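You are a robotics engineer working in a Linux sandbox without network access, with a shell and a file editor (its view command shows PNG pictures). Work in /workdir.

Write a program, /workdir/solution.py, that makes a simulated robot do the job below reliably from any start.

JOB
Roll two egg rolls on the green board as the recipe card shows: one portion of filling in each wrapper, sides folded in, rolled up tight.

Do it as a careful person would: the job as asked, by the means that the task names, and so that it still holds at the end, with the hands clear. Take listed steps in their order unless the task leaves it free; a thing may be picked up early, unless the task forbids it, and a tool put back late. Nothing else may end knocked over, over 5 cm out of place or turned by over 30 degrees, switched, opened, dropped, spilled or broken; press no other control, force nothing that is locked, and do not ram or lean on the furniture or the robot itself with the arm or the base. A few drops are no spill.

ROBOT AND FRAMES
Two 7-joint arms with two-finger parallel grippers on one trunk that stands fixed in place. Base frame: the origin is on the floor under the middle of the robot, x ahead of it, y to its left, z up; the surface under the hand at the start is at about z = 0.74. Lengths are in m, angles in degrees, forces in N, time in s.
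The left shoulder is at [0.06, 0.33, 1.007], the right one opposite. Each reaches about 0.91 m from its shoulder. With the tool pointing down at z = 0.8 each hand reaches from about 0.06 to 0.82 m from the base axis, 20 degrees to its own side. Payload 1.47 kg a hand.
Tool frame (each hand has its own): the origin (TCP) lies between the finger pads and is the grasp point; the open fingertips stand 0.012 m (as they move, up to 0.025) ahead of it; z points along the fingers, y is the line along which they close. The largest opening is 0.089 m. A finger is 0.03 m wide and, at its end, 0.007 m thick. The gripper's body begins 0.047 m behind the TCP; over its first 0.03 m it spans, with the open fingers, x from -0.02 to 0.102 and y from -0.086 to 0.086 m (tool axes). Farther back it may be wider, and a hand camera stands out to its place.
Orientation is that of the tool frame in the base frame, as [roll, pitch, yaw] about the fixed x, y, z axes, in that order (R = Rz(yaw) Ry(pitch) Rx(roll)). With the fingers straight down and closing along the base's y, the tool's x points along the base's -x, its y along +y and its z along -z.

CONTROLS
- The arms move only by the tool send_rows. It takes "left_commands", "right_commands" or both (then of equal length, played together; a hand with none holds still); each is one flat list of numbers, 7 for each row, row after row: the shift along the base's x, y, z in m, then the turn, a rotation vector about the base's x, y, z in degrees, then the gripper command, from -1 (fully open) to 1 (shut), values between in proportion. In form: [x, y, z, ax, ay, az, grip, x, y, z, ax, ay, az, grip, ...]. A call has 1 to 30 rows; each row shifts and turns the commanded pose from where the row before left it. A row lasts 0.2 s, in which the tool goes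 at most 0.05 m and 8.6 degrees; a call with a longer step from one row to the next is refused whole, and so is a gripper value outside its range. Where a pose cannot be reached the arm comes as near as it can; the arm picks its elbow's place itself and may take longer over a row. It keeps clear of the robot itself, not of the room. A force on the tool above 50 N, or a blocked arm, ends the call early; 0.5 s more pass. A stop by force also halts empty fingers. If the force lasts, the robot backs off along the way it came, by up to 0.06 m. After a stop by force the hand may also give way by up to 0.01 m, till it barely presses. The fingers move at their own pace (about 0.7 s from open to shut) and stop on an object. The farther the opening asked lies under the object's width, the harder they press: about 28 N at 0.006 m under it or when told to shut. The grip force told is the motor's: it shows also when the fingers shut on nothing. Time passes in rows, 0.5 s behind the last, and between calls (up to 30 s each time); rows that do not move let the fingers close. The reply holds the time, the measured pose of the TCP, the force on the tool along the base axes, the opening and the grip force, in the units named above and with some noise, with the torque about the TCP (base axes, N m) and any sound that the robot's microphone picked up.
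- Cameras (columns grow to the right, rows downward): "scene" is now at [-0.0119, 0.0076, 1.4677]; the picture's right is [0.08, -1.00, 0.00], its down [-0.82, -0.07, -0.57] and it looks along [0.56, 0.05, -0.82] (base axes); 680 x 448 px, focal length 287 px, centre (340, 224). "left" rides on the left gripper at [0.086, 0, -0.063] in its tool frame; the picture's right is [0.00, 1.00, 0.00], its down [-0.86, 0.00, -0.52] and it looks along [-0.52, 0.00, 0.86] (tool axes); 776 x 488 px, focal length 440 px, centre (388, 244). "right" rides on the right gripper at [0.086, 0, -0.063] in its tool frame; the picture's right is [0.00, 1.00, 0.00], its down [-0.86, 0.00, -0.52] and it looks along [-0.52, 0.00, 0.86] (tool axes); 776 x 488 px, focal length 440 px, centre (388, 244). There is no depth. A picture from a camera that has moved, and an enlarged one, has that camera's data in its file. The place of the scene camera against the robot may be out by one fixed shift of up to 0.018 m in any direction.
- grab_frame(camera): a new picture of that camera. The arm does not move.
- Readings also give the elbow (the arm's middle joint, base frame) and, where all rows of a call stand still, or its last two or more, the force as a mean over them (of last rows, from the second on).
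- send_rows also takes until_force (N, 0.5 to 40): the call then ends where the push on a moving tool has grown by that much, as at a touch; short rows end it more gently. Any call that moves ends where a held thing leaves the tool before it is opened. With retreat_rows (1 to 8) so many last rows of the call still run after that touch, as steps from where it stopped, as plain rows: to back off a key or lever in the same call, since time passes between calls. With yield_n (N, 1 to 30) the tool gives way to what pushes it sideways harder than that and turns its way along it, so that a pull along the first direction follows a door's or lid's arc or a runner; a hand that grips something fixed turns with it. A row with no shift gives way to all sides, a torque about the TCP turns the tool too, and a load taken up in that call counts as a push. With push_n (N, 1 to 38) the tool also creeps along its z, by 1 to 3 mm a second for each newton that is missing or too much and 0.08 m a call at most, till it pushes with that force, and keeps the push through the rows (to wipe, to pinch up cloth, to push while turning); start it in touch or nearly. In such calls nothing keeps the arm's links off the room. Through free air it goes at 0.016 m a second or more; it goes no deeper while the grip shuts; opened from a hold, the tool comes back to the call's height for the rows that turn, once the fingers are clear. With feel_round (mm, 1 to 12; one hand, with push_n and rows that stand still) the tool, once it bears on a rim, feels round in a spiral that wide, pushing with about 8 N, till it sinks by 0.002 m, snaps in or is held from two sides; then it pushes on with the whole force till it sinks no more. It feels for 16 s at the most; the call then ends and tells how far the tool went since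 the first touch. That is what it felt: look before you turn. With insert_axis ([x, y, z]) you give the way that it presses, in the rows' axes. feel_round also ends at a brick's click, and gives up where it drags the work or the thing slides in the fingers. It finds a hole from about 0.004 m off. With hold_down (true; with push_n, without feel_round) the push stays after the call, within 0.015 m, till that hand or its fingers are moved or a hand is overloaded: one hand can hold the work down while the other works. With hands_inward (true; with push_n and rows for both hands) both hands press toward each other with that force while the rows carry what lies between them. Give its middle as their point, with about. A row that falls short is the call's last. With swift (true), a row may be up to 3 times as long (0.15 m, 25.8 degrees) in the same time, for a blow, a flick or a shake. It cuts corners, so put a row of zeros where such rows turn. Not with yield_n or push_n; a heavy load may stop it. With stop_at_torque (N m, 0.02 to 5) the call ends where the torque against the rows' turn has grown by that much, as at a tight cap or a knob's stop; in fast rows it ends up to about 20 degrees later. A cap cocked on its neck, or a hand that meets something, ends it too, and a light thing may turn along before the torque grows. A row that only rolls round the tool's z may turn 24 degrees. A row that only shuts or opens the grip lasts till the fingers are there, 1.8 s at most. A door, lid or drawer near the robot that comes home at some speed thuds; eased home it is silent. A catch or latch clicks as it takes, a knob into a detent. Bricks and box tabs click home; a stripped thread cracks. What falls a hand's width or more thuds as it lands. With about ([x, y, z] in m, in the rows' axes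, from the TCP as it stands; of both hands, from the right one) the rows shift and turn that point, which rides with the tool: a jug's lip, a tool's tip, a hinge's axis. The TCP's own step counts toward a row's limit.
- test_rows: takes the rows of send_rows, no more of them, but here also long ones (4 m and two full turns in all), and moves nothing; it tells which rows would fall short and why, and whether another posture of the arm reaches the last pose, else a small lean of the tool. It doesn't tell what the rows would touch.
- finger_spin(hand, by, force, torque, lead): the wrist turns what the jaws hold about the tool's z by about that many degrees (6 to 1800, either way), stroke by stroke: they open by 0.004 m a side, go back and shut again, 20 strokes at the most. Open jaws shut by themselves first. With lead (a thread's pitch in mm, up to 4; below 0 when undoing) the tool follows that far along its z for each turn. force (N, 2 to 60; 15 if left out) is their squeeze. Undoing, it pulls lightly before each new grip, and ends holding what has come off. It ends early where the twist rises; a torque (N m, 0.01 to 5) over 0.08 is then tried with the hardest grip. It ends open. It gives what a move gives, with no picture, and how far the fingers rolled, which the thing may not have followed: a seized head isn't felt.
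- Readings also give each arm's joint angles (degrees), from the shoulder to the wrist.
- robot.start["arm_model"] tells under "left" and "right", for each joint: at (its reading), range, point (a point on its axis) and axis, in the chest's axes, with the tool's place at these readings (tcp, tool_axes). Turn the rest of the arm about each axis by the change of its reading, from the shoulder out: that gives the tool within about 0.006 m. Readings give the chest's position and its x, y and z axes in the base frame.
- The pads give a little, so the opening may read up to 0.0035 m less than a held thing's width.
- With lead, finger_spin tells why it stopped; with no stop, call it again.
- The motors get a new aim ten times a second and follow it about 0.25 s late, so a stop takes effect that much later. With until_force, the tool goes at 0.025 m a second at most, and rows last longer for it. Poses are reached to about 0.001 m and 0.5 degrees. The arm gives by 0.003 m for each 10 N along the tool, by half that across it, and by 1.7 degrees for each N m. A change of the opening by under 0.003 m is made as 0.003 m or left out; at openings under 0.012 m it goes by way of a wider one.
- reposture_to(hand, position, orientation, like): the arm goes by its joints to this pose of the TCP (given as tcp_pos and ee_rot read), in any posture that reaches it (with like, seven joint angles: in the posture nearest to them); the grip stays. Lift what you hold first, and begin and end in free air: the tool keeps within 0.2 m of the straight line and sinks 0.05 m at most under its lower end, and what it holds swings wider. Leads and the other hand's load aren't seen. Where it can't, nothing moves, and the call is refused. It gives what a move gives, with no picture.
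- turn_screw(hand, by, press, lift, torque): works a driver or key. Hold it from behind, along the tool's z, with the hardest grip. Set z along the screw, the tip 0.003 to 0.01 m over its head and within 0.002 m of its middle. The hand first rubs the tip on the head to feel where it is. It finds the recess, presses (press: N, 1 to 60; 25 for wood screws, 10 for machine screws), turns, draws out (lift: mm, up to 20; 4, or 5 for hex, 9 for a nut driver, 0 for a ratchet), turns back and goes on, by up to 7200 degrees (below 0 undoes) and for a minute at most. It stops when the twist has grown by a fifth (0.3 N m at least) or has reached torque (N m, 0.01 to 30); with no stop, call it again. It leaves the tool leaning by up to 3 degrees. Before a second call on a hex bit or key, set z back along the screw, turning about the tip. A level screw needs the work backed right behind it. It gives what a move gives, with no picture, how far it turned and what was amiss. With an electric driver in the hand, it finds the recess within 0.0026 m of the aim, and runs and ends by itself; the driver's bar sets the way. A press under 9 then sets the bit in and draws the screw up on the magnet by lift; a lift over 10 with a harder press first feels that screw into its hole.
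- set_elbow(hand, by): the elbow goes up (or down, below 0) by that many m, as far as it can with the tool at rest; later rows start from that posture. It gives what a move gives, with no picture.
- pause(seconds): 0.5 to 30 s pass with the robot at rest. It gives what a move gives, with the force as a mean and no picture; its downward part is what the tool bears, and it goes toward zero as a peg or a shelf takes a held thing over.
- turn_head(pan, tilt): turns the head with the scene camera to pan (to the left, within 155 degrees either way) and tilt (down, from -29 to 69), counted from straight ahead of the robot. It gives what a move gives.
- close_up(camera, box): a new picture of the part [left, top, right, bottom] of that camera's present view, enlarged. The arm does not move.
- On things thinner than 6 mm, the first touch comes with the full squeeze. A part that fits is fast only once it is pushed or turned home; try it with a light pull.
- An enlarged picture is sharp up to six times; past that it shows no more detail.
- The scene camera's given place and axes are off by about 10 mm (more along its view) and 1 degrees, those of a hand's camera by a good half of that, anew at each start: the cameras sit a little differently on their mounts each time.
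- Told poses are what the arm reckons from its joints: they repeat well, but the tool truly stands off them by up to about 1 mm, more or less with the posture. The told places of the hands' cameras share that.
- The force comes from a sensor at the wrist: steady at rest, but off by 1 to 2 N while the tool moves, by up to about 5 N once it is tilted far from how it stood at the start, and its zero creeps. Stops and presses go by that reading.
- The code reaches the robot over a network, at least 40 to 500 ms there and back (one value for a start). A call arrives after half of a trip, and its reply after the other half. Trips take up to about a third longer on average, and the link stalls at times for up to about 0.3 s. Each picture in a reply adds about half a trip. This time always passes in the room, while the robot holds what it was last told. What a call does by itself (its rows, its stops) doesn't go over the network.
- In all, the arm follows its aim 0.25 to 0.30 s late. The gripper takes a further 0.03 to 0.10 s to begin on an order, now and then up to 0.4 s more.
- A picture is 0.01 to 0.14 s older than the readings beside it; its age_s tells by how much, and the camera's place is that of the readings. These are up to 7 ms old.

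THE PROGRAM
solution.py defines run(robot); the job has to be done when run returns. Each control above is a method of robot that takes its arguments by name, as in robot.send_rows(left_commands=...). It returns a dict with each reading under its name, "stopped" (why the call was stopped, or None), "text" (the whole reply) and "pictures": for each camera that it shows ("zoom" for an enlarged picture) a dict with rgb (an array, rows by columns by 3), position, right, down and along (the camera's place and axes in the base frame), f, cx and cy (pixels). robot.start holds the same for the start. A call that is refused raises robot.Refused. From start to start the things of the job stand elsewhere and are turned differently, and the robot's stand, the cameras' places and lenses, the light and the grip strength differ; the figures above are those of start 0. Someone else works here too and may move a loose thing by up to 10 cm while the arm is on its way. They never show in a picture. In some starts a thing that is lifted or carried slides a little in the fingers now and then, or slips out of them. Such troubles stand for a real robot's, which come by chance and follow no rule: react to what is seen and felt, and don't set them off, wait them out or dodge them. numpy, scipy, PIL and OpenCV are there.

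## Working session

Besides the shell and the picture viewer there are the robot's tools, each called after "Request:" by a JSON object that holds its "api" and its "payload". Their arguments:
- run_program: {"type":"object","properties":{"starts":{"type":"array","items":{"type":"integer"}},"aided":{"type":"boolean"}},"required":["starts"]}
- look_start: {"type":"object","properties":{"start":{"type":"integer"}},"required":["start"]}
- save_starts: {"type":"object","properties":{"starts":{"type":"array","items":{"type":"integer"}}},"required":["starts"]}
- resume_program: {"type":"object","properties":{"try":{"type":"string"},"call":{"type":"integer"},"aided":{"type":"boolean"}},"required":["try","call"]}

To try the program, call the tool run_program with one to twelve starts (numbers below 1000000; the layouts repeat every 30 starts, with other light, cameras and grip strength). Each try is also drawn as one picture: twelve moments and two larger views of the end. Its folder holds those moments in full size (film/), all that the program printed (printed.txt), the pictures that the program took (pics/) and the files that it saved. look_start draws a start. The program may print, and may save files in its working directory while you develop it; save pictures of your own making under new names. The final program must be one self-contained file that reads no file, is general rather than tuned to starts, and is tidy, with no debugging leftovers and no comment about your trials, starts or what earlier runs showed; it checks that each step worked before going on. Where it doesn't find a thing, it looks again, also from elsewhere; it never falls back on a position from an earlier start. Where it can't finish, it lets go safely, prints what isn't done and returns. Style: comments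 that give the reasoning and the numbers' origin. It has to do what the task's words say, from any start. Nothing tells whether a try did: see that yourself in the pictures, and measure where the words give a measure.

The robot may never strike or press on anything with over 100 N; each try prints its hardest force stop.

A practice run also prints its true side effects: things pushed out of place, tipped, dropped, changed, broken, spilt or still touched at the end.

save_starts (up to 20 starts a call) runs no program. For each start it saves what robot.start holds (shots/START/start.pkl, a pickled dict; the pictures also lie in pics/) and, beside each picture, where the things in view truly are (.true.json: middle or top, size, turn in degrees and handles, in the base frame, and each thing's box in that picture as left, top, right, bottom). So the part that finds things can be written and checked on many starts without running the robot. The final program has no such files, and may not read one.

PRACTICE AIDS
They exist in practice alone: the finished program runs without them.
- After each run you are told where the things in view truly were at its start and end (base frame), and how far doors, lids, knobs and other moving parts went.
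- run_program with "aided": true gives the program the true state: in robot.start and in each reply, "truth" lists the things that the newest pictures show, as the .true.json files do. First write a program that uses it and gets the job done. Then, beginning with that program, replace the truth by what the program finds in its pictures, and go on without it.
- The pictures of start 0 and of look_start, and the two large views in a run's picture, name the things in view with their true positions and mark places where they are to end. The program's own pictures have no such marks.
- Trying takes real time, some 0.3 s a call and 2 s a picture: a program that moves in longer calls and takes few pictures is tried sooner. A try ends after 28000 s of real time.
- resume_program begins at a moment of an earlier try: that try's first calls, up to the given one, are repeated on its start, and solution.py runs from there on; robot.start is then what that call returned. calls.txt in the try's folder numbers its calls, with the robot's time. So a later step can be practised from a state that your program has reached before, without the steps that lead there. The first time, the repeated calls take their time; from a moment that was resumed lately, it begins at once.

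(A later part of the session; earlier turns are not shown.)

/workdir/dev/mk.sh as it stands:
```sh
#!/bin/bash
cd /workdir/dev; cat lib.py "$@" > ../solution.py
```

```bash
cd /workdir/dev2; cat main.py
```

```text
"""Roll two egg rolls on the green board."""
import itertools

import cv2
import numpy as np
from scipy.optimize import least_squares
from scipy.spatial.transform import Rotation

UP = np.array([0.0, 0.0, 1.0])

TABLE_Z = 0.74
BOARD_HALF = np.array([0.14, 0.265])
BOARD_THICK = 0.012
SHEET = 0.215
SHEET_THICK = 0.002
SHEET_PITCH = 0.25
FILLING = np.array([0.095, 0.029, 0.023])
FRONT_GAP = 0.0265
FOLDED_HALF = 0.055
CLOSED = 0.06
STATIONS = np.arange(-0.09, 0.091, 0.01)
ROLL_RADIUS = 0.019

WIDEST = 0.0888
FINGER_HALF = 0.015
CAMERA_IN_TOOL = np.array([0.086, 0.0, -0.063])
REACH = 0.68
NEAREST_X = 0.29
WRIST_BEHIND = 0.24
PARKED_POSTURE = [0, -45, -30, 140, -20, 80, -20]
FLAT_POSTURE = [67, 10, 5, 145, -95, 70, 150]


class GiveUp(Exception):
    """A step failed and there is no safe way to go on with it."""


# ---------------------------------------------------------------- geometry

def attitude(angles):
    """Tool orientation for (yaw, pitch, roll); all zero is fingers down, camera ahead."""
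    return Rotation.from_euler('ZYX', angles, degrees=True).as_matrix() @ np.diag([1.0, -1.0, -1.0])


def tip_ahead(opening):
    """How far the fingertips stand ahead of the TCP: they swing on links 0.055 m long."""
    sideways = 0.0355 - (WIDEST - opening) / 2
    return np.sqrt(0.055 ** 2 - sideways ** 2) - 0.030


def tcp_for(point, angles, opening, offset=0.0):
    """TCP that puts the middle of the fingertips (or a point offset along tool x) at point."""
    return point - attitude(angles) @ [offset, 0.0, tip_ahead(opening)]


def nearest_turn(angle, to, period):
    return to + (angle - to + period / 2) % period - period / 2


class Frame:
    """A place and a heading: u runs the way of rolling, v to its left."""

    def __init__(self, origin, yaw):
        self.origin, self.yaw = np.array(origin, float), float(yaw)
        self.u = np.array([np.cos(np.radians(yaw)), np.sin(np.radians(yaw)), 0.0])
        self.v = np.cross(UP, self.u)

    def at(self, u=0.0, v=0.0, z=0.0):
        return self.origin + np.multiply.outer(u, self.u) + np.multiply.outer(v, self.v) + z * UP

    def local(self, points):
        return (points - self.origin) @ np.stack([self.u, self.v], 1)

    def moved(self, u=0.0, v=0.0, turn=0.0, z=0.0):
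        return Frame(self.at(u, v, z), self.yaw + turn)


# ---------------------------------------------------------------- seeing

class View:
    """A picture with its camera; mount is the camera's shift and turn off its told pose."""

    def __init__(self, picture, mount=np.zeros(6)):
        self.picture = picture
        told = np.array([picture['right'], picture['down'], picture['along']]).T
        self.eye = np.array(picture['position']) + told @ mount[:3]
        self.axes = told @ Rotation.from_rotvec(mount[3:]).as_matrix()
        self.focal, self.centre = picture['f'], np.array([picture['cx'], picture['cy']]) - 0.5

    def pixels(self, points):
        local = (points - self.eye) @ self.axes
        return self.centre + self.focal * local[..., :2] / np.maximum(local[..., 2:], 1e-3)

    def ground(self, pixels, z):
        rays = np.c_[(pixels - self.centre) / self.focal, np.ones(len(pixels))] @ self.axes.T
        return self.eye + rays * (z - self.eye[2]) / rays[:, 2:]


class Plan:
    """A view redrawn from above on the level of a frame, in cells of 1 mm."""

    def __init__(self, view, frame, half):
        self.view, self.frame, self.half = view, frame, np.array(half)
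        u, v = np.meshgrid(*[np.arange(-h, h, 0.001) for h in half], indexing='ij')
        pixels = view.pixels(frame.at(u, v)).astype(np.float32)
        rgb = cv2.remap(np.array(view.picture['rgb'], np.float32), pixels, None, cv2.INTER_LINEAR)
        red, green, blue = np.log(cv2.GaussianBlur(rgb, (0, 0), 0.8) + 4).transpose(2, 0, 1)
        # Colour ratios hold in light and shade. ln(R/G) is -0.5 on the board, 0.1 on a wrapper.
        self.board = (red - green < -0.2) & (green - blue > -0.15)
        # The fingers are nearly black, as is all outside the picture.
        self.lit = green > np.log(48)
        # Pink: red over green, less the yellowness that wrapper and wood have too.
        self.pink = red - green - 0.6 * (green - blue)

    def metres(self, cells):
        return np.asarray(cells) * 0.001 - self.half

    def rectangle(self, mask):
        """Frame (u along the short side, heading ahead) and sides of the least box round mask."""
        corners = self.metres(cv2.boxPoints(cv2.minAreaRect(np.argwhere(mask).astype(np.float32))))
        sides = sorted([corners[1] - corners[0], corners[2] - corners[1]], key=np.linalg.norm)
        turn = nearest_turn(np.degrees(np.arctan2(sides[0][1], sides[0][0])), 0, 180)
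        return self.frame.moved(*corners.mean(0), turn), np.linalg.norm(sides, axis=1)

    def dough(self):
        """Mask of the piece of wrapper, flat or folded, that lies nearest the plan's middle."""
        inside = cv2.fillConvexPoly(np.zeros(self.board.shape, np.uint8), hull(self.board), 1) > 0
        pieces = blobs(morph(inside & self.lit & ~self.board, cv2.MORPH_OPEN, 5), 3000)
        middle = self.half * 1000
        return min(pieces, key=lambda m: np.linalg.norm(np.argwhere(m).mean(0) - middle), default=None)

    def pink_mask(self):
        """Cells that are pinker than what lies around them (a filling: by 0.1 to 0.3)."""
        smooth = cv2.GaussianBlur(np.where(self.lit, np.maximum(self.pink, -0.05), 0), (0, 0), 1.5)
        levels = np.clip((smooth + 0.1) * 500, 0, 255).astype(np.uint8)
        excess = (levels.astype(float) - cv2.medianBlur(levels, 91)) / 500
        return morph((excess > 0.07) & self.lit, cv2.MORPH_CLOSE, 11), excess

    def fillings(self):
        """Frames of all fillings in view, v along their length."""
        mask, excess = self.pink_mask()
        found = []
        for blob in blobs(morph(mask, cv2.MORPH_OPEN, 5), 1000):
            frame, (width, length) = self.rectangle(blob)
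            if 0.018 < width < 0.045 and 0.075 < length < 0.115 and np.percentile(excess[blob], 85) > 0.12:
                found.append(frame)
        return found


def morph(mask, operation, size):
    disc = cv2.getStructuringElement(cv2.MORPH_ELLIPSE, (size, size))
    return cv2.morphologyEx(mask.astype(np.uint8), operation, disc) > 0


def blobs(mask, least):
    """The connected parts of mask that have at least so many cells, largest first."""
    _, labels, stats, _ = cv2.connectedComponentsWithStats(mask.astype(np.uint8))
    areas = stats[1:, cv2.CC_STAT_AREA]
    return [labels == i + 1 for i in np.argsort(-areas) if areas[i] >= least]


def hull(mask):
    parts = blobs(mask, 400)
    cells = np.argwhere(np.any(parts, axis=0))[:, ::-1] if parts else np.zeros((1, 2))
    return cv2.convexHull(cells.astype(np.int32))


def sheet_outline(view, guess):
    """First fit of a flat wrapper near guess, and the pixels where it borders on the board."""
    plan = Plan(view, guess.moved(z=SHEET_THICK / 2), (0.2, 0.2))
    sheet = plan.dough()
    if sheet is None or not 0.8 < sheet.sum() * 1e-6 / SHEET ** 2 < 1.15:
        return None
    frame, _ = plan.rectangle(sheet)
    border = (sheet & morph(plan.board, cv2.MORPH_DILATE, 3)) | (plan.board & morph(sheet, cv2.MORPH_DILATE, 3))
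    pixels = view.pixels(plan.frame.at(*plan.metres(np.argwhere(border)[::4]).T))
    return Frame(frame.at(z=-SHEET_THICK / 2), nearest_turn(frame.yaw, guess.yaw, 90)), pixels


def fit_square(pictures, outlines, start, mount, free_mount):
    """Fit the wrapper's square to its outline in some pictures, and the camera's mount if free.

    Returns the frame, the mount and the typical miss in m.
    """
    spread = np.array([0.005] * 3 + [0.01] * 3)   # a hand camera sits off by 5 mm and 0.5 degrees

    def unpack(x):
        return start.moved(x[0], x[1], 100 * x[2]), x[3:] if free_mount else mount

    def misses(x):
        frame, camera = unpack(x)
        points = [View(picture, camera).ground(pixels, frame.origin[2] + SHEET_THICK / 2)
                  for picture, pixels in zip(pictures, outlines)]
        return np.abs(frame.local(np.vstack(points))).max(1) - SHEET / 2

    def costs(x):
        # Neighbouring pixels err alike, so all together count as 60 readings good to 1 mm. Far
        # misses count less.
        off = misses(x) / 0.001
        return np.r_[off / (1 + off ** 2) ** 0.25 * np.sqrt(60 / len(off)), unpack(x)[1] / spread]

    best = least_squares(costs, np.zeros(9 if free_mount else 3), x_scale=0.01).x
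    return (*unpack(best), np.percentile(np.abs(misses(best)), 75))


def on_sheet(sheet, filling):
    return np.abs(sheet.local(filling.origin)).max() < SHEET / 2 + 0.02


def slope(x, y):
    """Median slope over all pairs, which ears and notches in an outline do not sway."""
    i, j = np.triu_indices(len(x), 1)
    return np.median((y[j] - y[i]) / (x[j] - x[i]))


class Packet:
    """A folded or part-rolled wrapper as seen from above.

    frame: at the middle of its near end, heading along it. length: from there to the far edge.
    sides: v of its right and left outline beside the filling.
    """

    def __init__(self, view, guess, length):
        self.frame = None
        for _ in range(3):
            # The outline that counts is that of the roll, at about the filling's middle height.
            plan = Plan(view, guess.moved(u=length / 2, z=0.015), (0.2, 0.16))
            mask = plan.dough()
            if mask is None:
                return
            u, v = plan.metres(np.argwhere(mask)).T
            near = np.percentile(u, 0.5)
            head = v[u < near + 0.05]
            middle = (head.min() + head.max()) / 2
            columns = np.flatnonzero(np.abs(plan.metres(np.c_[np.zeros(mask.shape[1]), np.arange(mask.shape[1])])[:, 1] - middle) < 0.035)[::2]
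            columns = columns[mask[:, columns].any(0)]
            if len(columns) < 20:
                return
            first = mask[:, columns].argmax(0)
            last = len(mask) - 1 - mask[::-1, columns].argmax(0)
            rows = np.arange(int(np.median(first)) + 10, int(np.median(last)) - 10, 2)
            turn = -slope(columns, first)
            if len(rows) > 80:
                centres = np.array([np.flatnonzero(mask[row]).mean() for row in rows])
                turn = slope(rows, centres)
            near, far = plan.metres(np.c_[[np.median(first), np.median(last)], [0, 0]])[:, 0]
            # The far edge lies on the board, so it is sighted down to that level.
            edge = view.ground(view.pixels(plan.frame.at(far, middle))[None], guess.origin[2] + 0.004)[0]
            guess = plan.frame.moved(near, middle, np.degrees(np.arctan(turn)), z=-0.015)
            length = guess.local(edge)[0]
        self.frame, self.length = guess, length
        self.width = head.max() - head.min()
        self.tail_off = np.mean(v[u > far - 0.02]) - middle
        pink, _ = plan.pink_mask()
        spots = blobs(pink & mask, 100)
        self.pink = self.frame.local(plan.frame.at(*plan.metres(np.argwhere(spots[0])).T)) if spots else None

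    def corners(self):
        return [self.frame.at(u, v) for u in (0, self.length) for v in (-self.width / 2, self.width / 2)]


# ---------------------------------------------------------------- moving

class Hand:
    """One arm with its camera."""

    def __init__(self, robot, side):
        self.robot, self.side, self.reading = robot, side, robot.start
        self.sign = 1 if side == 'left' else -1
        self.shoulder = np.array(robot.start['chest position']) + robot.start['arm_model'][side]['point'][0]
        # The last joint is at mid range at yaw 0, which the left hand nears from below and the
        # right from above.
        self.angles = np.array([nearest_turn(self.read('ee_rot')[2], -180 * self.sign, 360), 0.0, 0.0])
        self.opening = WIDEST
        self.mount = None
        self.parked = self.flat = False

    def read(self, name):
        return np.array(self.reading[f'{self.side}_{name}'])

    @property
    def pos(self):
        return self.read('tcp_pos')

    @property
    def rot(self):
        return Rotation.from_euler('xyz', self.read('ee_rot'), degrees=True).as_matrix()

    @property
    def tip(self):
        return self.pos + self.rot[:, 2] * tip_ahead(self.read('width'))

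    def reaches(self, point):
        return 0.2 < np.linalg.norm((point - self.shoulder)[:2]) < REACH

    def send(self, steps, **options):
        """Play steps (shift, turn, opening); returns why they were stopped, or None."""
        self.parked = False
        rows = [[*shift, *turn, np.clip(1 - 2 * opening / WIDEST, -1, 1)] for shift, turn, opening in steps]
        self.opening = steps[-1][2]
        for first in range(0, len(rows), 30):
            commands = np.ravel(rows[first:first + 30]).tolist()
            self.reading = self.robot.send_rows(**{f'{self.side}_commands': commands}, **options)
            if self.reading['stopped']:
                return self.reading['stopped']
        return None

    def steps_through(self, poses, start=None):
        """Steps through poses (TCP, angles, opening), from start or else the present pose."""
        steps = []
        pos, rot = (self.pos, self.rot) if start is None else (start[0], attitude(start[1]))
        for target, angles, opening in poses:
            turn = Rotation.from_matrix(attitude(angles) @ rot.T).as_rotvec(degrees=True)
            steps.append((target - pos, turn, opening))
            pos, rot = target, attitude(angles)
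        return steps

    def follow(self, route):
        """Go along the legs (TCP, angles, opening, metres a row) that route() gives; a stop asks it anew."""
        for _ in range(5):
            turned = Rotation.from_matrix(self.rot @ attitude((0, 0, 0))).as_euler('ZYX', degrees=True)
            turned[0] = nearest_turn(turned[0], self.angles[0], 360)
            self.angles = turned
            poses = [(self.pos, turned, self.opening)]
            for *end, step in route():
                start = poses[-1]
                count = int(max(np.linalg.norm(end[0] - start[0]) / step, np.linalg.norm(end[1] - start[1]) / 7.5,
                                abs(end[2] - start[2]) / 0.015)) + 1
                # Each leg begins with a row at rest, which keeps the lagging arm from cutting corners.
                poses += [tuple(a + (b - a) * t for a, b in zip(start, end))
                          for t in np.linspace(0, 1, count + 1)[len(poses) == 1:]]
            stopped = self.send(self.steps_through(poses[1:]))
            target, angles, _ = poses[-1]
            self.angles = min((pose[1] for pose in poses), key=self.turn_to)
            # Coming off something soft also reads as the loss of a held thing.
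            if stopped and 'left the tool' not in stopped:
                raise GiveUp(f'the {self.side} arm met something: {stopped}')
            if not stopped and np.linalg.norm(target - self.pos) < 0.004 and self.turn_to(angles) < 3:
< truncated lines 340-663 >
...ling is most likely still here.
            self.leads.insert(0, filling)
            if hand.reaches(goal.origin):
                self.carry(hand, filling, goal, firmly)
                return
            if self.placed:
                break
            # Only the other hand reaches the goal: set the filling down where both do.
            relay = goal.moved(v=hand.sign * SHEET_PITCH)
            self.carry(hand, filling, relay, firmly)
            self.leads.insert(0, relay)
        raise GiveUp('no filling can be brought to the wrapper')

    # -- step 2

    def pinch_and_fold(self, hand, edge, side, gap, inside):
        """Fold in the side (1 left, -1 right) whose edge is at the frame's origin."""
        out = side * edge.v
        opening, tilt = 0.034, 2
        angles = np.array([edge.yaw, 0, -side * tilt])
        hand.travel(tcp_for(edge.at(v=side * (opening / 2 - inside), z=0.008), angles, opening), angles, opening)
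        hand.touch(0.012, 2)
        hand.press(4, rows=2)
        hand.press(4, -out * (opening - 0.008) / 2, rows=4, opening=0.008)
        hand.press(4, rows=1, opening=0.0)
        self.note('pinch', hand=hand)
        held = hand.read('width') > 0.0015
        if held:
            start = hand.tip
            across = gap - 0.02 + (start - edge.origin) @ out
            arc = []
            for k in np.arange(1, 11) / 10:
                sweep = 0.8 * np.pi * k
                tip = start - out * across * (1 - np.cos(sweep)) / (1 - np.cos(0.8 * np.pi)) + UP * 0.035 * np.sin(sweep)
                leaning = angles + [0, 0, side * 25 * k]
                arc.append((tcp_for(tip, leaning, 0.01), leaning, 0.0))
            hand.send(hand.steps_through(arc))
            hand.angles = arc[-1][1]
        hand.grip(0.016, 0.016)
        hand.move(hand.pos - 0.04 * hand.rot[:, 2], step=0.014)
        return held

    def side_gaps(self, view, sheet, side):
        """The wrapper's frame, from its far edge and its other side, and how far out this side lies at STATIONS."""
        plan = Plan(view, sheet.moved(z=SHEET_THICK), (0.2, 0.2))
        mask = plan.dough()
        if mask is None:
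            raise GiveUp('the wrapper is out of sight')
        u, v = plan.metres(np.argwhere(mask)).T
        this, other = [np.array([np.max(way * v[np.abs(u - a) < 0.003], initial=0) for a in STATIONS])
                       for way in (side, -side)]
        middle = side * ((SHEET / 2 if np.median(other) > 0.085 else FOLDED_HALF) - other)
        turn = slope(STATIONS, middle)
        shift = np.median(middle - turn * STATIONS)
        far = np.median([np.max(u[np.abs(v - shift - b) < 0.003], initial=0) for b in (-0.03, 0, 0.03)])
        gaps = this - side * (shift + turn * STATIONS)
        self.note('edge', side=side, edge=gaps[::3].round(3), shift=round(shift, 4), turn=round(turn, 3), far=round(far, 3))
        return sheet.moved(far - SHEET / 2, shift, np.degrees(turn)), gaps

    def fold_sides(self, index):
        view = self.fill(index)
        sheet = self.sheets[index]
        hand = self.nearest_hand(sheet.origin)
        for side in (-1, 1):
            inside = 0.0205
            for attempt in range(6):
                sheet, gaps = self.side_gaps(view, sheet, side)
                still_open = STATIONS[gaps > FOLDED_HALF + 0.02]
                if len(still_open) < 2:
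                    break
                if attempt == 5:
                    raise GiveUp('a side would not stay folded in')
                # Held just ahead of the filling, the flap comes over both that and the tail.
                u = -0.04 if still_open[0] < -0.055 and still_open[-1] > -0.025 else np.median(still_open)
                beside = np.abs(STATIONS - u) < 0.035
                gap, flare = np.median(gaps[np.abs(STATIONS - u) < 0.015]), slope(STATIONS[beside], gaps[beside])
                edge = sheet.moved(u, side * gap, side * np.degrees(np.arctan(flare)))
                if not self.pinch_and_fold(hand, edge, side, gap, inside):
                    inside += 0.002
                view = self.look_flat(hand, sheet)
        packet = self.packet_in(view, sheet.moved(u=-SHEET / 2), SHEET)
        # The flaps stand up over the filling and blur the near end; the far edge is sharp.
        packet.frame, packet.length = packet.frame.moved(u=packet.length - SHEET), SHEET
        for u in (0.185, 0.143, 0.1):
            self.press_tail(hand, packet.frame.moved(u, packet.tail_off * u / SHEET), 0.085, 8)
        return packet

    def press_tail(self, hand, spot, opening, force):
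        """Set both fingertips on the flat part of a packet. Leaning the hand adds to its reach."""
        excess = np.linalg.norm((spot.origin - hand.shoulder)[:2]) - REACH
        angles = (spot.yaw, -np.clip(excess / 0.003, 0, 30), 0)
        hand.travel(tcp_for(spot.at(z=0.018), angles, opening), angles, opening, safe_z=self.z + 0.085)
        hand.touch(0.02, 2.5)
        hand.press(force)

    def packet_in(self, view, guess, length):
        packet = Packet(view, guess, length)
        if packet.frame is None:
            raise GiveUp('the wrapper is out of sight')
        self.note('packet', packet=packet)
        if packet.length > SHEET + 0.03 or abs(packet.frame.yaw - self.board.yaw) > 55:
            raise GiveUp('the wrapper is out of shape')
        self.latest = packet
        return packet

    # -- steps 3 and 4

    def look_packet(self, hand, packet):
        """Measure the packet from over its near end, again if it is not where it was thought to be."""
        for _ in range(4):
            guess = packet.frame
            view = hand.look(guess.at(u=0.015, z=0.25), (guess.yaw, -50, 0))
            packet = self.packet_in(view, guess, packet.length)
            u, v = guess.local(packet.frame.origin)
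            if -0.018 < u < 0.05 and abs(v) < 0.03:
                return packet
        raise GiveUp('the wrapper is out of sight')

    def drag(self, packet, goal):
        """Slide the packet by its tail till its frame is goal."""
        frame = packet.frame
        hold = min(0.1, packet.length - 0.012, max(0.125 - self.board.local(frame.origin)[0], 0.06))
        hand = self.use(self.nearest_hand((frame.at(hold) + goal.at(hold)) / 2))
        self.press_tail(hand, frame.moved(u=hold), 0.07, 3)
        shift, turn = goal.at(hold) - frame.at(hold), goal.yaw - frame.yaw
        hand.press(3, shift, turn, rows=int(max(np.linalg.norm(shift) / 0.006, abs(turn) / 1.5)) + 1)
        hand.move(hand.pos + 0.03 * UP, step=0.008)
        packet.frame = goal

    def strain(self, hand, frame, length):
        """By how far (m) the wrist would leave its free room in rolling a packet up from frame."""
        wrist = frame.at(np.linspace(0, length + 0.04, 4) - WRIST_BEHIND)
        own, other = [np.linalg.norm((wrist - h.shoulder)[:, :2], axis=1) for h in self.hands[::hand.sign]]
        # The wrist's joints have most room with the hand pointing outward of the arm's line.
        inward = hand.sign * frame.local(hand.shoulder)[1]
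        return max(0.28 - own.min(), own.max() - 0.61, 0.22 - other.min(), 0.2 - inward,
                   3 * (NEAREST_X - frame.origin[0]), 0)

    def far_corner(self, packet):
        """How far ahead of the board's middle the tail reaches."""
        return self.board.local(packet.frame.at(packet.length, np.array([-FOLDED_HALF, FOLDED_HALF])))[:, 0].max()

    def lane(self, packet, room):
        """The hand to roll with, and the nearest place between room (board v) where it can."""
        frame, length = packet.frame, packet.length
        present = min(self.far_corner(packet), 0.08)
        choices = []
        for far, v, turn in itertools.product((present, 0.095, 0.11, 0.12), np.arange(*room, 0.01), range(-30, 31, 3)):
            end = self.board.moved(far - FOLDED_HALF * abs(np.sin(np.radians(turn))), v, turn)
            goal = end.moved(u=-length)
            beside = room[0] - 0.005 < self.board.local(goal.origin)[1] < room[1]
            if beside and all(abs(goal.local(corner)[1]) > 0.1 for corner in self.taken):
                way = np.linalg.norm(goal.origin - frame.origin) + np.linalg.norm(end.origin - frame.at(length))
                cost = way + 0.003 * abs(turn) + 10 * max(far - 0.08, 0)
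                choices += [(cost + 20 * self.strain(hand, goal, length), hand, goal) for hand in self.hands]
        if not choices:
            raise GiveUp('there is no room on the board to roll it')
        return min(choices, key=lambda choice: choice[0])[1:]

    def stroke(self, hand, core, top, lead, advance, noses, force, opening=0.065, pace=0.005, part=4):
        """Roll the packet, whose middle is at core, on by advance under the fingers' sides.

        Returns how far it was rolled, and how far it may have slid on the board meanwhile.
        """
        def pose(rolled):
            nose = np.radians(np.interp(rolled, [0, advance], noses))
            angles = np.array([core.yaw, np.degrees(nose) - 90, 0])
            turned = np.arcsin(lead / ROLL_RADIUS) + rolled / ROLL_RADIUS
            contact = min(turned, nose)
            unwound = ROLL_RADIUS * (turned - contact)
            tip = core.at(rolled + ROLL_RADIUS * np.sin(contact) + unwound * np.cos(nose), 0,
                          top + ROLL_RADIUS * (np.cos(contact) - 1) - unwound * np.sin(nose))
            return tcp_for(tip, angles, opening, -FINGER_HALF), angles, opening

        poses = [pose(rolled) for rolled in np.linspace(0, advance, int(advance / pace) + 2)]
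        steps = hand.steps_through(poses[1:], poses[0])
        angles = poses[0][1]
        hand.travel(tcp_for(core.at(lead, 0, 0.068), angles, WIDEST, -FINGER_HALF), angles, safe_z=self.z + 0.085)
        hand.grip(WIDEST, WIDEST, WIDEST)
        free = hand.read('contact_force')
        self.note('free', hand=hand)

        def height():
            return (hand.tip - FINGER_HALF * hand.rot[:, 0])[2] - self.z

        hand.move(poses[0][0], opening=opening, step=0.006)
        hand.touch(height() - 0.016, 2.5)
        if height() > 0.02:
            hand.press(force + free[2], rows=2)
        done, sliding = 0, False
        while done < len(steps):
            push = hand.read('contact_force') - free
            self.note('stroke', hand=hand, frame=core, height=height())
            sliding = done > 0 and -push @ core.u > 0.38 * max(push[2], 5)
            stuck = core.local(poses[done][0])[0] - core.local(hand.pos)[0] > 0.012
            if height() < (0.01 if done else 0.02) or sliding or stuck:
                self.note('abort', done=done, sliding=sliding)
                break
            hand.push_through(steps[done:done + part], force + free[2])
            done += part
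        else:
            self.note('stroke', hand=hand, frame=core, height=height())
        hand.angles = poses[min(done, len(steps))][1]
        hand.move(hand.pos + 0.016 * UP, step=0.002)
        return advance * min(done / len(steps), 1), 0.015 * sliding

    def line_up(self, packet, room):
        """Slide the packet to where a hand can roll it; returns that hand and the packet."""
        hand, goal = self.lane(packet, room)
        self.note('lane', hand=hand, frame=goal, length=packet.length)
        self.drag(packet, goal)
        return hand, self.look_packet(self.use(hand), packet)

    def roll_up(self, packet, room):
        hand, packet = self.line_up(packet, room)
        bias, seam, finishing, mishaps = 0.0, packet.length, 0, 0
        for _ in range(11):
            try:
                cramped = self.far_corner(packet) > (0.132 if seam > 0.185 else 0.1)
                if seam > 0.07 and (cramped or self.strain(hand, packet.frame, packet.length) > 0.07):
                    hand, packet = self.line_up(packet, room)
                    seam = packet.length
                edge = packet.frame.at(seam)
                rolled, slid = self.next_stroke(hand, packet, seam, bias)
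            except GiveUp:
                mishaps += 1
                if mishaps > 2:
                    raise
                self.note('mishap')
                edge, rolled, slid = packet.frame.at(seam), 0, 0
            finishing += packet.length < CLOSED
            packet.frame, packet.length = packet.frame.moved(u=rolled / 2), packet.length - rolled / 2
            packet = self.look_packet(self.use(hand), packet)
            # Once the far edge is hidden under the roll, it is taken to lie where it last lay.
            before, seam = seam, min(packet.frame.local(edge)[0] + slid, packet.length - 0.003)
            if packet.length > 0.072 or (packet.length > CLOSED and seam > packet.length - 0.012):
                seam = packet.length
            self.note('seam', seam=round(seam, 3))
            if seam < packet.length / 2 + 0.014 or (finishing > 2 and packet.length < CLOSED):
                return
            if before - seam > 0.025 or packet.length < CLOSED:
                bias = 0.0
            else:
                # Fingers set too far back shove the roll at once; too far ahead, they lose it later.
                bias = np.clip(bias + (0.004 if rolled < 0.03 else -0.003), -0.005, 0.008)
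        raise GiveUp('the roll would not close')

    def next_stroke(self, hand, packet, seam, bias):
        core = 0.028 if packet.length > 0.135 else 0.024
        if packet.pink is not None and len(packet.pink) > 400:
            core = np.percentile(packet.pink[:, 0], 95) - 0.012
        frame = packet.frame.moved(u=core + bias)
        if packet.length > 0.185:
            return self.stroke(hand, frame, 0.036, -0.001, 0.059, (8, 15), 12, pace=0.002, part=10)
        if packet.length > 0.135:
            return self.stroke(hand, frame, 0.048, 0, 0.069, self.p['second'], 12, pace=self.p['pace'], part=int(0.0201 / self.p['pace']))
        return self.stroke(hand, frame, 0.048, self.p['lead'], min(0.069, seam - core + 0.004), (10, 14), 12)

    def work(self):
        self.find_board([0, 1])
        self.calibrate(self.hands[0], 1)
        self.calibrate(self.hands[1], 0)
        self.fill(1)
        # The farther left the board lies, the more the first roll has to make way for the second.
        first = np.clip(-0.04 - self.board.origin[1], -0.165, -0.115)
        for index, room in enumerate([(-0.18, first), (-0.18, 0.185)]):
            try:
                self.roll_up(self.fold_sides(index), room)
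            except GiveUp as trouble:
                print(f'Not done: the {("right", "left")[index]} roll: {trouble}')
            if self.latest:
                self.taken = self.latest.corners()

    def clear(self):
        for hand in self.hands:
            try:
                hand.park()
            except GiveUp as trouble:
                print(f'Not done: moving clear: {trouble}')


def run(robot):
    cook = Cook(robot)
    try:
        cook.work()
    except GiveUp as trouble:
        print(f'Not done: {trouble}')
    cook.clear()
```

```bash
cd /workdir/dev2; cat x_c.py devlayer.py mk.sh; ls /workdir | tail -20
```

```text
class X(DevCook):
    def __init__(s, robot):
        super().__init__(robot)
        rng = np.random.default_rng()
        g, n, k = rng.permutation(2), rng.permutation(2), rng.permutation(2)
        s.P = [dict(second=[(12, 14), (18, 18)][n[i]], pace=[0.0025, 0.005][k[i]], lead=[-0.001, -0.004][g[i]]) for i in range(2)]
    def roll_up(s, packet, room):
        s.p = s.P[s.index]; log('PARAMS', s.p)
        return super().roll_up(packet, room)
COOK = X


# ======================================================== dev layer (logging only)
import pickle, time, traceback
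LOG = open('log.txt', 'a')
def log(*a): print(*a, file=LOG, flush=True)
def r3(x, n=3): return np.round(np.array(x, float), n).tolist()

class Spy:
    def __init__(s, robot): s.r = robot; s.start = robot.start; s.Refused = robot.Refused; s.truth = None; s.n = 0; s.pic = None
    def __getattr__(s, name):
        def call(**kw):
            r = getattr(s.r, name)(**kw); s.n += 1
            if name in ('grab_frame', 'close_up'):
                s.truth = r.get('truth'); s.pic = list(r['pictures'].values())[0]
            if name == 'send_rows':
                h = 'left' if 'left_commands' in kw else 'right'
                log('   .%d t=%s %s n=%d %s p=%s F=%s w=%s g=%s %s %s' % (s.n, r['time'], h[0], len(kw[h + '_commands']) // 7, 'P' if 'push_n' in kw else 'U' if 'until_force' in kw else '-', r[h + '_tcp_pos'], r[h + '_contact_force'], r[h + '_width'], r[h + '_grasp_force'], (r['stopped'] or '')[:60], r.get('sound') or ''))
            return r
        return call

class DevCook(Cook):
    count = 0; tag = 'x'; watch = True
    def near(s, name, p):
        ts = [t for t in (s.robot.truth or []) if name in t['name'] and np.linalg.norm((np.array(t['centre']) - p)[:2]) < 0.13]
        return min(ts, key=lambda t: np.linalg.norm(np.array(t['centre']) - p), default=None)
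    def keep(s, name):
        cv2.imwrite(name + '.jpg', np.ascontiguousarray(np.array(s.robot.pic['rgb'], np.uint8)[..., ::-1]))
    def note(s, what, **k):
        out = ''
        f = k.get('frame')
        if what in ('calibrated', 'sheet'):
            t = s.near('wrapper', f.origin); out = 'miss %.4f z %.4f' % (k['miss'], s.z)
            if t: out += ' err %s' % r3(f.local(np.array(t['own_corners']).mean(0)), 4)
            if what == 'calibrated': out += ' mount %s' % r3(k['hand'].mount, 4)
        elif what in ('filling', 'placed'):
            t = s.near('pork', f.origin)
            if t: out = 'err %s yawerr %.1f tilt %s' % (r3(f.local(np.array(t['centre'])), 4), nearest_turn(t['yaw'] + 90 - f.yaw, 0, 180), t['tilt'])
            if what == 'placed': out += ' off %s skew %.1f' % (r3(k['off'], 4), k['skew'])
        elif what in ('grip', 'pinch'): out = 'w %s g %s' % (k['hand'].read('width'), k['hand'].read('grasp_force'))
        elif what == 'packet':
            p = k['packet']; s.count += 1; name = '%s%02d' % (s.tag, s.count); s.keep(name)
            out = '%s at %s yaw %.1f L %.3f W %.3f tail %.3f' % (name, r3(s.board.local(p.frame.origin)), p.frame.yaw, p.length, p.width, p.tail_off)
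            if p.pink is not None: out += ' pink %s n%d' % (r3(np.percentile(p.pink[:, 0], [5, 95])), len(p.pink))
            t = s.near('pork', p.frame.origin); w = s.near('wrapper', p.frame.at(p.length / 2))
            if t: out += ' | core %s skew %.0f tilt %s' % (r3(p.frame.local(np.array(t['centre']))), nearest_turn(t['yaw'] + 90 - p.frame.yaw, 0, 180), t['tilt'])
            if w: out += ' | far %s top %.3f open %s' % (r3(p.frame.local(np.array(w['own_corners'])[2:].mean(0))), w['top_z'] - s.z, w['lies_open'])
        elif what == 'free':
            h = k['hand']; s.free = h.read('contact_force'), h.read('torque'); out = '%s q %s E %s' % (h.side, r3(h.read('joint angles'), 0), r3(h.read('elbow'), 2))
        elif what == 'lane':
            h = k['hand']; out = '%s near %s turn %.0f strain %.3f' % (h.side, r3(s.board.local(f.origin)), f.yaw - s.board.yaw, s.strain(h, f, k['length']))
        elif what == 'stroke':
            h = k['hand']; F = h.read('contact_force') - s.free[0]; T = h.read('torque') - s.free[1]
            x = -(T @ f.v + 0.008 * (F @ f.u)) / max(F[2], 1)
            out = 'tcp %.3f z %.4f F %.1f %.1f %.1f contact %.3f (%.3f) side %.3f' % (f.local(h.pos)[0], k['height'], F @ f.u, F @ f.v, F[2], f.local(h.pos)[0] + x, x, T @ f.u / max(F[2], 1))
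            if s.watch:
                s.robot.grab_frame(camera=h.side)
                t = s.near('pork', h.pos); w = s.near('wrapper', h.pos)
                if t: out += ' | core %.3f z %.3f tilt %s skew %.0f' % (f.local(np.array(t['centre']))[0], t['centre'][2] - s.z, t['tilt'], nearest_turn(t['yaw'] + 90 - f.yaw, 0, 180))
                if w: out += ' far %.3f' % f.local(np.array(w['own_corners'])[2:].mean(0))[0]
        else: out = ' '.join('%s=%s' % kv for kv in k.items())
        log(what, '#%d' % s.robot.n, out)
    def fold_sides(s, index):
        s.tag = 'RL'[index]; s.count = 0; s.index = index; log('==', s.tag)
        return super().fold_sides(index)

def run(robot):
    cook = COOK(Spy(robot))
    try:
        cook.work()
    except GiveUp as trouble:
        print(f'Not done: {trouble}')
    except Exception:
        print(traceback.format_exc())
    cook.clear()
COOK = DevCook
#!/bin/bash
cd /workdir/dev2; cat main.py devlayer.py "$@" > ../solution.py; python3 -m pyflakes main.py 2>/dev/null; python3 -c "import ast;ast.parse(open('/workdir/solution.py').read())"
dev
dev2
pics
runs
shots
solution.py
start0
```

```bash
cd /workdir/dev2; sed -n 338,666p main.py
```

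```text
            if not stopped and np.linalg.norm(target - self.pos) < 0.004 and self.turn_to(angles) < 3:
                self.angles = angles
                return
        raise GiveUp(f'the {self.side} arm does not reach {np.round(target, 3)}')

    def turn_to(self, angles):
        return np.degrees(Rotation.from_matrix(attitude(angles) @ self.rot.T).magnitude())

    def move(self, target=None, angles=None, opening=None, step=0.04):
        """Go straight to a pose; what is left out stays as it is."""
        leg = (self.pos if target is None else target, np.array(self.angles if angles is None else angles, float),
               self.opening if opening is None else opening, step)
        self.follow(lambda: [leg])

    def grip(self, *openings):
        """Stand still and go through these openings, one a row."""
        self.send([(np.zeros(3), np.zeros(3), opening) for opening in openings])

    def touch(self, depth, force, step=0.002):
        """Sink by depth at the most, till the push grows by force; tells whether it did."""
        floor = self.pos[2] - depth
        for _ in range(3):
            depth = self.pos[2] - floor
            count = max(int(np.ceil(depth / step)), 1)
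            stopped = self.send([(-UP * depth / count, np.zeros(3), self.opening)] * count, until_force=force)
            if not stopped or 'left the tool' not in stopped:
                break
        return stopped is not None

    def press(self, force, shift=np.zeros(3), turn=0.0, rows=3, opening=None):
        """Shift and turn (about the vertical) in so many rows while pushing straight down."""
        openings = np.linspace(self.opening, self.opening if opening is None else opening, rows + 1)[1:]
        self.push_through([(shift / rows, UP * turn / rows, width) for width in openings], force)
        self.angles = self.angles + [turn, 0, 0]

    def push_through(self, steps, force):
        while steps:
            stopped = self.send(steps[:30], push_n=float(force), insert_axis=[0, 0, -1])
            if stopped and 'left the tool' not in stopped:
                raise GiveUp(f'the {self.side} arm met something: {stopped}')
            steps = steps[int(stopped.split('row ')[1].split()[0]) if stopped else 30:]

    def travel(self, target, angles, opening=WIDEST, safe_z=0.85):
        """Up, across and down, so that the fingers clear all that lies on the table."""
        angles = np.array(angles, float)
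        if (angles[1] < -45) != self.flat:
            self.change_posture()

        def route():
            legs = []
            if np.linalg.norm((target - self.pos)[:2]) > 0.004 or self.turn_to(angles) > 3:
                if self.pos[2] < safe_z - 0.005:
                    legs.append((np.r_[self.pos[:2], safe_z], self.angles, self.opening, 0.03))
                legs.append((np.r_[target[:2], max(target[2], safe_z)], angles, opening, 0.04))
            return legs + [(target, angles, opening, 0.02)]

        self.follow(route)

    def change_posture(self):
        """Go from fingers down to fingers ahead or back, in the free room in front of the robot."""
        porch, ahead = np.array([0.35, 0.0, TABLE_Z + 0.21]), np.array([0.0, -72.0, 0.0])
        self.travel(porch, ahead if self.flat else (0, 0, 0), safe_z=TABLE_Z + 0.15)
        if self.flat:
            self.move(porch, (0, 0, 0))
        else:
            # Left to itself the arm would hang its wrist into the table or swing its elbow back
            # into the camera's mast. This posture has both on top, and rows keep them there.
            if not self.reposture(porch, ahead, FLAT_POSTURE):
                self.move(porch, ahead)
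        self.flat = not self.flat

    def reposture(self, target, angles, joints):
        """Go by the joints to a pose, in the posture nearest to joints; tells whether it could."""
        orientation = Rotation.from_matrix(attitude(angles)).as_euler('xyz', degrees=True)
        try:
            self.reading = self.robot.reposture_to(hand=self.side, position=target.tolist(),
                                                   orientation=orientation.tolist(), like=joints)
        except self.robot.Refused:
            return False
        self.angles = np.array(angles, float)
        return True

    def park(self):
        if not self.parked:
            place = np.array([0.27, 0.53 * self.sign, TABLE_Z + 0.28])
            try:
                self.travel(place, (0, 0, 0), safe_z=TABLE_Z + 0.17)
            except GiveUp:
                if not self.reposture(place, (0, 0, 0), PARKED_POSTURE):
                    raise
            self.parked, self.flat = True, False

    def look(self, eye=None, angles=None):
        """A view from here, or with the camera at eye."""
        if eye is not None:
            self.travel(eye - attitude(angles) @ CAMERA_IN_TOOL, angles)
        picture = self.robot.grab_frame(camera=self.side)['pictures'][self.side]
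        return View(picture, np.zeros(6) if self.mount is None else self.mount)


# ---------------------------------------------------------------- the job

class Cook:
    def __init__(self, robot):
        self.robot = robot
        self.hands = [Hand(robot, 'left'), Hand(robot, 'right')]
        self.board = None
        self.sheets = {}
        self.z = TABLE_Z + BOARD_THICK
        self.leads = []
        self.searches = itertools.cycle([(self.overview, 0), (self.survey, -0.02), (self.survey, 0.1),
                                         (self.overview, 1), (self.overview, 2), (self.overview, 3)])
        self.placed = {}
        self.taken, self.latest = [], None

    def use(self, hand):
        for other in self.hands:
            if other is not hand:
                other.park()
        return hand

    def nearest_hand(self, point):
        return min(self.hands, key=lambda hand: np.linalg.norm(point - hand.shoulder))

    def overview(self, aim):
        """Plan of the table from the head, turned one of four ways (0: as it stands)."""
        for hand in self.hands:
            hand.park()
        if aim:
            self.robot.turn_head(pan=(0, -25, 25)[aim - 1], tilt=52)
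        view = View(self.robot.grab_frame(camera='scene')['pictures']['scene'])
        return Plan(view, Frame([0.52, 0.05, self.z], 0), (0.42, 0.65))

    def survey(self, ahead):
        """Plan, from the right hand, of the table beyond the board's right end, where the dish is."""
        spot = self.board.moved(ahead, -0.4)
        return Plan(self.look_flat(self.use(self.hands[1]), spot), spot, (0.25, 0.3))

    def find_board(self, wanted):
        """Find the board, and on it the flat wrappers that are wanted (0: right, 1: left)."""
        for plan in map(self.overview, range(4)):
            for green in blobs(plan.board, 20000)[:1]:
                board, size = plan.rectangle(green)
                inside = cv2.fillConvexPoly(np.zeros(green.shape, np.uint8), hull(green), 1) > 0
                frames = [plan.rectangle(sheet)[0] for sheet in blobs(morph(inside & ~green, cv2.MORPH_OPEN, 15), 30000)]
                sheets = {int(board.local(f.origin)[1] > 0): Frame(f.origin, nearest_turn(f.yaw, board.yaw, 90))
                          for f in frames}
                if np.abs(size - 2 * BOARD_HALF).max() < 0.04 and all(index in sheets for index in wanted):
                    self.board = board
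                    self.sheets.update({index: sheets[index] for index in wanted})
                    self.leads = self.free_fillings(plan, board.origin)
                    return
        raise GiveUp('the green board with its wrappers is not in sight')

    def put_sheet(self, index, frame):
        """Take a wrapper's place from a hand camera, and with it the board's, which is then good to 2 mm."""
        self.sheets[index] = frame
        self.board = frame.moved(v=(0.5 - index) * SHEET_PITCH)

    def look_flat(self, hand, frame, yaw=None):
        yaw = frame.yaw if yaw is None else yaw
        return hand.look(Frame(frame.origin, yaw).at(u=0.06, z=0.3), (yaw, -15, 0))

    def calibrate(self, hand, index):
        """Find how the hand's camera sits, from three views of one wrapper."""
        self.use(hand)
        for _ in range(3):
            guess = self.sheets[index]
            way = guess.origin - hand.shoulder
            bearing = np.degrees(np.arctan2(way[1], way[0]))
            views = [self.look_flat(hand, guess, bearing + turn) for turn in (-75, 0, 75)]
            found = [sheet_outline(view, guess) for view in views]
            if all(found):
                frame, mount, miss = fit_square([view.picture for view in views], [f[1] for f in found],
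                                                found[1][0], None, True)
                if miss < 0.0012:
                    hand.mount = mount
                    self.note('calibrated', hand=hand, frame=frame, miss=miss)
                    self.put_sheet(index, frame)
                    return
            self.find_board([index])
        raise GiveUp(f'the {hand.side} camera does not make out a wrapper')

    def measure_sheet(self, hand, index):
        """Look at a flat wrapper; returns the view."""
        self.use(hand)
        for _ in range(3):
            view = self.look_flat(hand, self.sheets[index])
            found = sheet_outline(view, self.sheets[index])
            if found:
                frame, _, miss = fit_square([view.picture], [found[1]], found[0], hand.mount, False)
                if miss < 0.002:
                    self.put_sheet(index, frame)
                    self.note('sheet', frame=frame, miss=miss)
                    return view
            self.find_board([index])
        raise GiveUp('a wrapper does not lie flat and in sight')

    def note(self, what, **things):
        pass

    # -- step 1

    def filling_level(self, point):
        """Height of what a filling lies on: a wrapper, or the dish's floor, 5 mm over the table."""
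        on_board = (np.abs(self.board.local(point)) < BOARD_HALF).all()
        return self.z + SHEET_THICK if on_board else self.z - BOARD_THICK + 0.005

    def free_fillings(self, plan, near):
        """The fillings in a plan that are not yet in place and are in reach, the nearest first."""
        found = [f for f in plan.fillings()
                 if all(np.linalg.norm((f.origin - other.origin)[:2]) > 0.05 for other in self.placed.values())
                 and any(hand.reaches(f.origin) for hand in self.hands)]
        return sorted(found, key=lambda f: np.linalg.norm(f.origin - near))

    def next_lead(self):
        """A place where a filling was seen. With none left, the head and the right hand search in turn."""
        for _ in range(7):
            if self.leads:
                return self.leads.pop(0)
            search, where = next(self.searches)
            self.leads = self.free_fillings(search(where), self.board.origin)
        raise GiveUp('no filling in sight')

    def look_for_strays(self):
        """A filling is not where it should be: what the head sees now goes before the older leads."""
        seen = self.free_fillings(self.overview(0), self.board.origin)
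        self.leads = seen + [old for old in self.leads
                             if all(np.linalg.norm((old.origin - new.origin)[:2]) > 0.04 for new in seen)]

    def grip_angles(self, hand, frame):
        return (nearest_turn(frame.yaw + 90, -60 * hand.sign, 180), 0, 0)

    def hover(self, hand, filling):
        """Go over the filling nearest to this one's place; returns it as seen from there, or None."""
        self.use(hand)
        for _ in range(3):
            level = self.filling_level(filling.origin)
            above = np.r_[filling.origin[:2], level + 0.11]
            hand.travel(above, self.grip_angles(hand, filling))
            middle = Frame(np.r_[above[:2], level + FILLING[2] / 2], filling.yaw)
            found = self.free_fillings(Plan(hand.look(), middle, (0.16, 0.16)), middle.origin)
            if not found:
                self.look_for_strays()
                break
            filling = found[0]
            self.note('filling', frame=filling)
            if np.linalg.norm(filling.origin - middle.origin) < 0.03:
                return filling
            if not hand.reaches(filling.origin):
                self.leads.insert(0, filling)
                break
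        return None

    def grasp(self, hand, filling, firmly):
        """Take the filling across its middle; tells whether the fingers feel it."""
        level, angles = self.filling_level(filling.origin), self.grip_angles(hand, filling)
        hand.move(tcp_for(filling.at(z=0.025), angles, 0.048), angles, 0.048)

        if hand.touch(hand.tip[2] - level - 0.004, 1.5):
            hand.move(hand.pos + 0.002 * UP)
        if hand.tip[2] < level + 0.014:
            # A filling dents from 7 N on, and jaws that meet more than 3 N squeeze with 20 N. So they come
            # in by their least step of 3 mm, and aim 0.7 mm narrower each time till they just feel it.
            # The narrowest openings are for a filling that stands on edge.
            hand.grip(0.04, 0.036)
            for opening in np.arange(0.0267, 0.0205, -0.0007):
                hand.grip(opening + 0.0062, opening + 0.0031, opening)
                self.note('grip', hand=hand)
                if hand.read('grasp_force') > 4:
                    hand.grip(opening, opening)
                if hand.read('grasp_force') > (1.05 if firmly else 0.65):
                    return True
        hand.grip(0.045)
        return False

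    def carry(self, hand, filling, goal, firmly):
        """Take the filling to goal. It goes low, so that a slip does no harm; the next look shows one."""
        if self.grasp(hand, filling, firmly):
            over_floor = hand.tip[2] - self.filling_level(hand.tip)
            angles = np.array(self.grip_angles(hand, goal))
            down = tcp_for(goal.at(z=SHEET_THICK + over_floor + 0.0005), angles, hand.opening)
            high = down[2] + 0.032
            hand.follow(lambda: [(np.r_[hand.pos[:2], high], hand.angles, hand.opening, 0.015),
                                 (np.r_[down[:2], high], angles, hand.opening, 0.025)])
            hand.touch(hand.pos[2] - down[2], 2.5)
            hand.grip(0.032, 0.038, 0.045)
        hand.move(hand.pos + 0.06 * UP, step=0.02)

    def fill(self, index):
        """See to it that one filling lies across the wrapper near its front; returns the last view."""
        self.placed.pop(index, None)
        mended = 0
        for attempt in range(12):
            viewer = self.nearest_hand(self.sheets[index].origin)
            view = self.measure_sheet(viewer, index)
            sheet = self.sheets[index]
            goal = sheet.moved(u=FRONT_GAP - SHEET / 2)
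            plan = Plan(view, sheet.moved(z=SHEET_THICK + FILLING[2] / 2), (0.2, 0.2))
            lying = [f for f in self.free_fillings(plan, goal.origin) if on_sheet(sheet, f)]
            if lying:
                off, skew = goal.local(lying[0].origin), nearest_turn(lying[0].yaw - goal.yaw, 0, 180)
                self.note('placed', frame=lying[0], off=off, skew=skew)
                # This slanting view errs by 3 mm. Each new grip may dent the filling, so the bar drops.
                if max(*np.abs(off) / 0.005, abs(skew) / 4) < 1 + 0.3 * mended:
                    self.placed[index] = lying[0]
                    self.leads = [f for f in self.leads if not on_sheet(sheet, f)]
                    return view
                mended += 1
            elif attempt:
                self.look_for_strays()
            self.leads = lying + [f for f in self.leads if not (lying and on_sheet(sheet, f))]
            self.fetch(goal, viewer, firmly=attempt > 1 and not lying)
        raise GiveUp('the filling would not stay in its place')

    def fetch(self, goal, viewer, firmly):
        """Follow the leads to a filling and carry it to goal, by way of the other wrapper if need be."""
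        for _ in range(8):
            lead = self.next_lead()
            hand = min((hand for hand in self.hands if hand.reaches(lead.origin)),
                       key=lambda hand: (not hand.reaches(goal.origin), hand is not viewer))
            filling = self.hover(hand, lead)
            if filling is None:
                continue
            # Should the carry fail, the filling is most likely still here.
            self.leads.insert(0, filling)
            if hand.reaches(goal.origin):
                self.carry(hand, filling, goal, firmly)
                return
```

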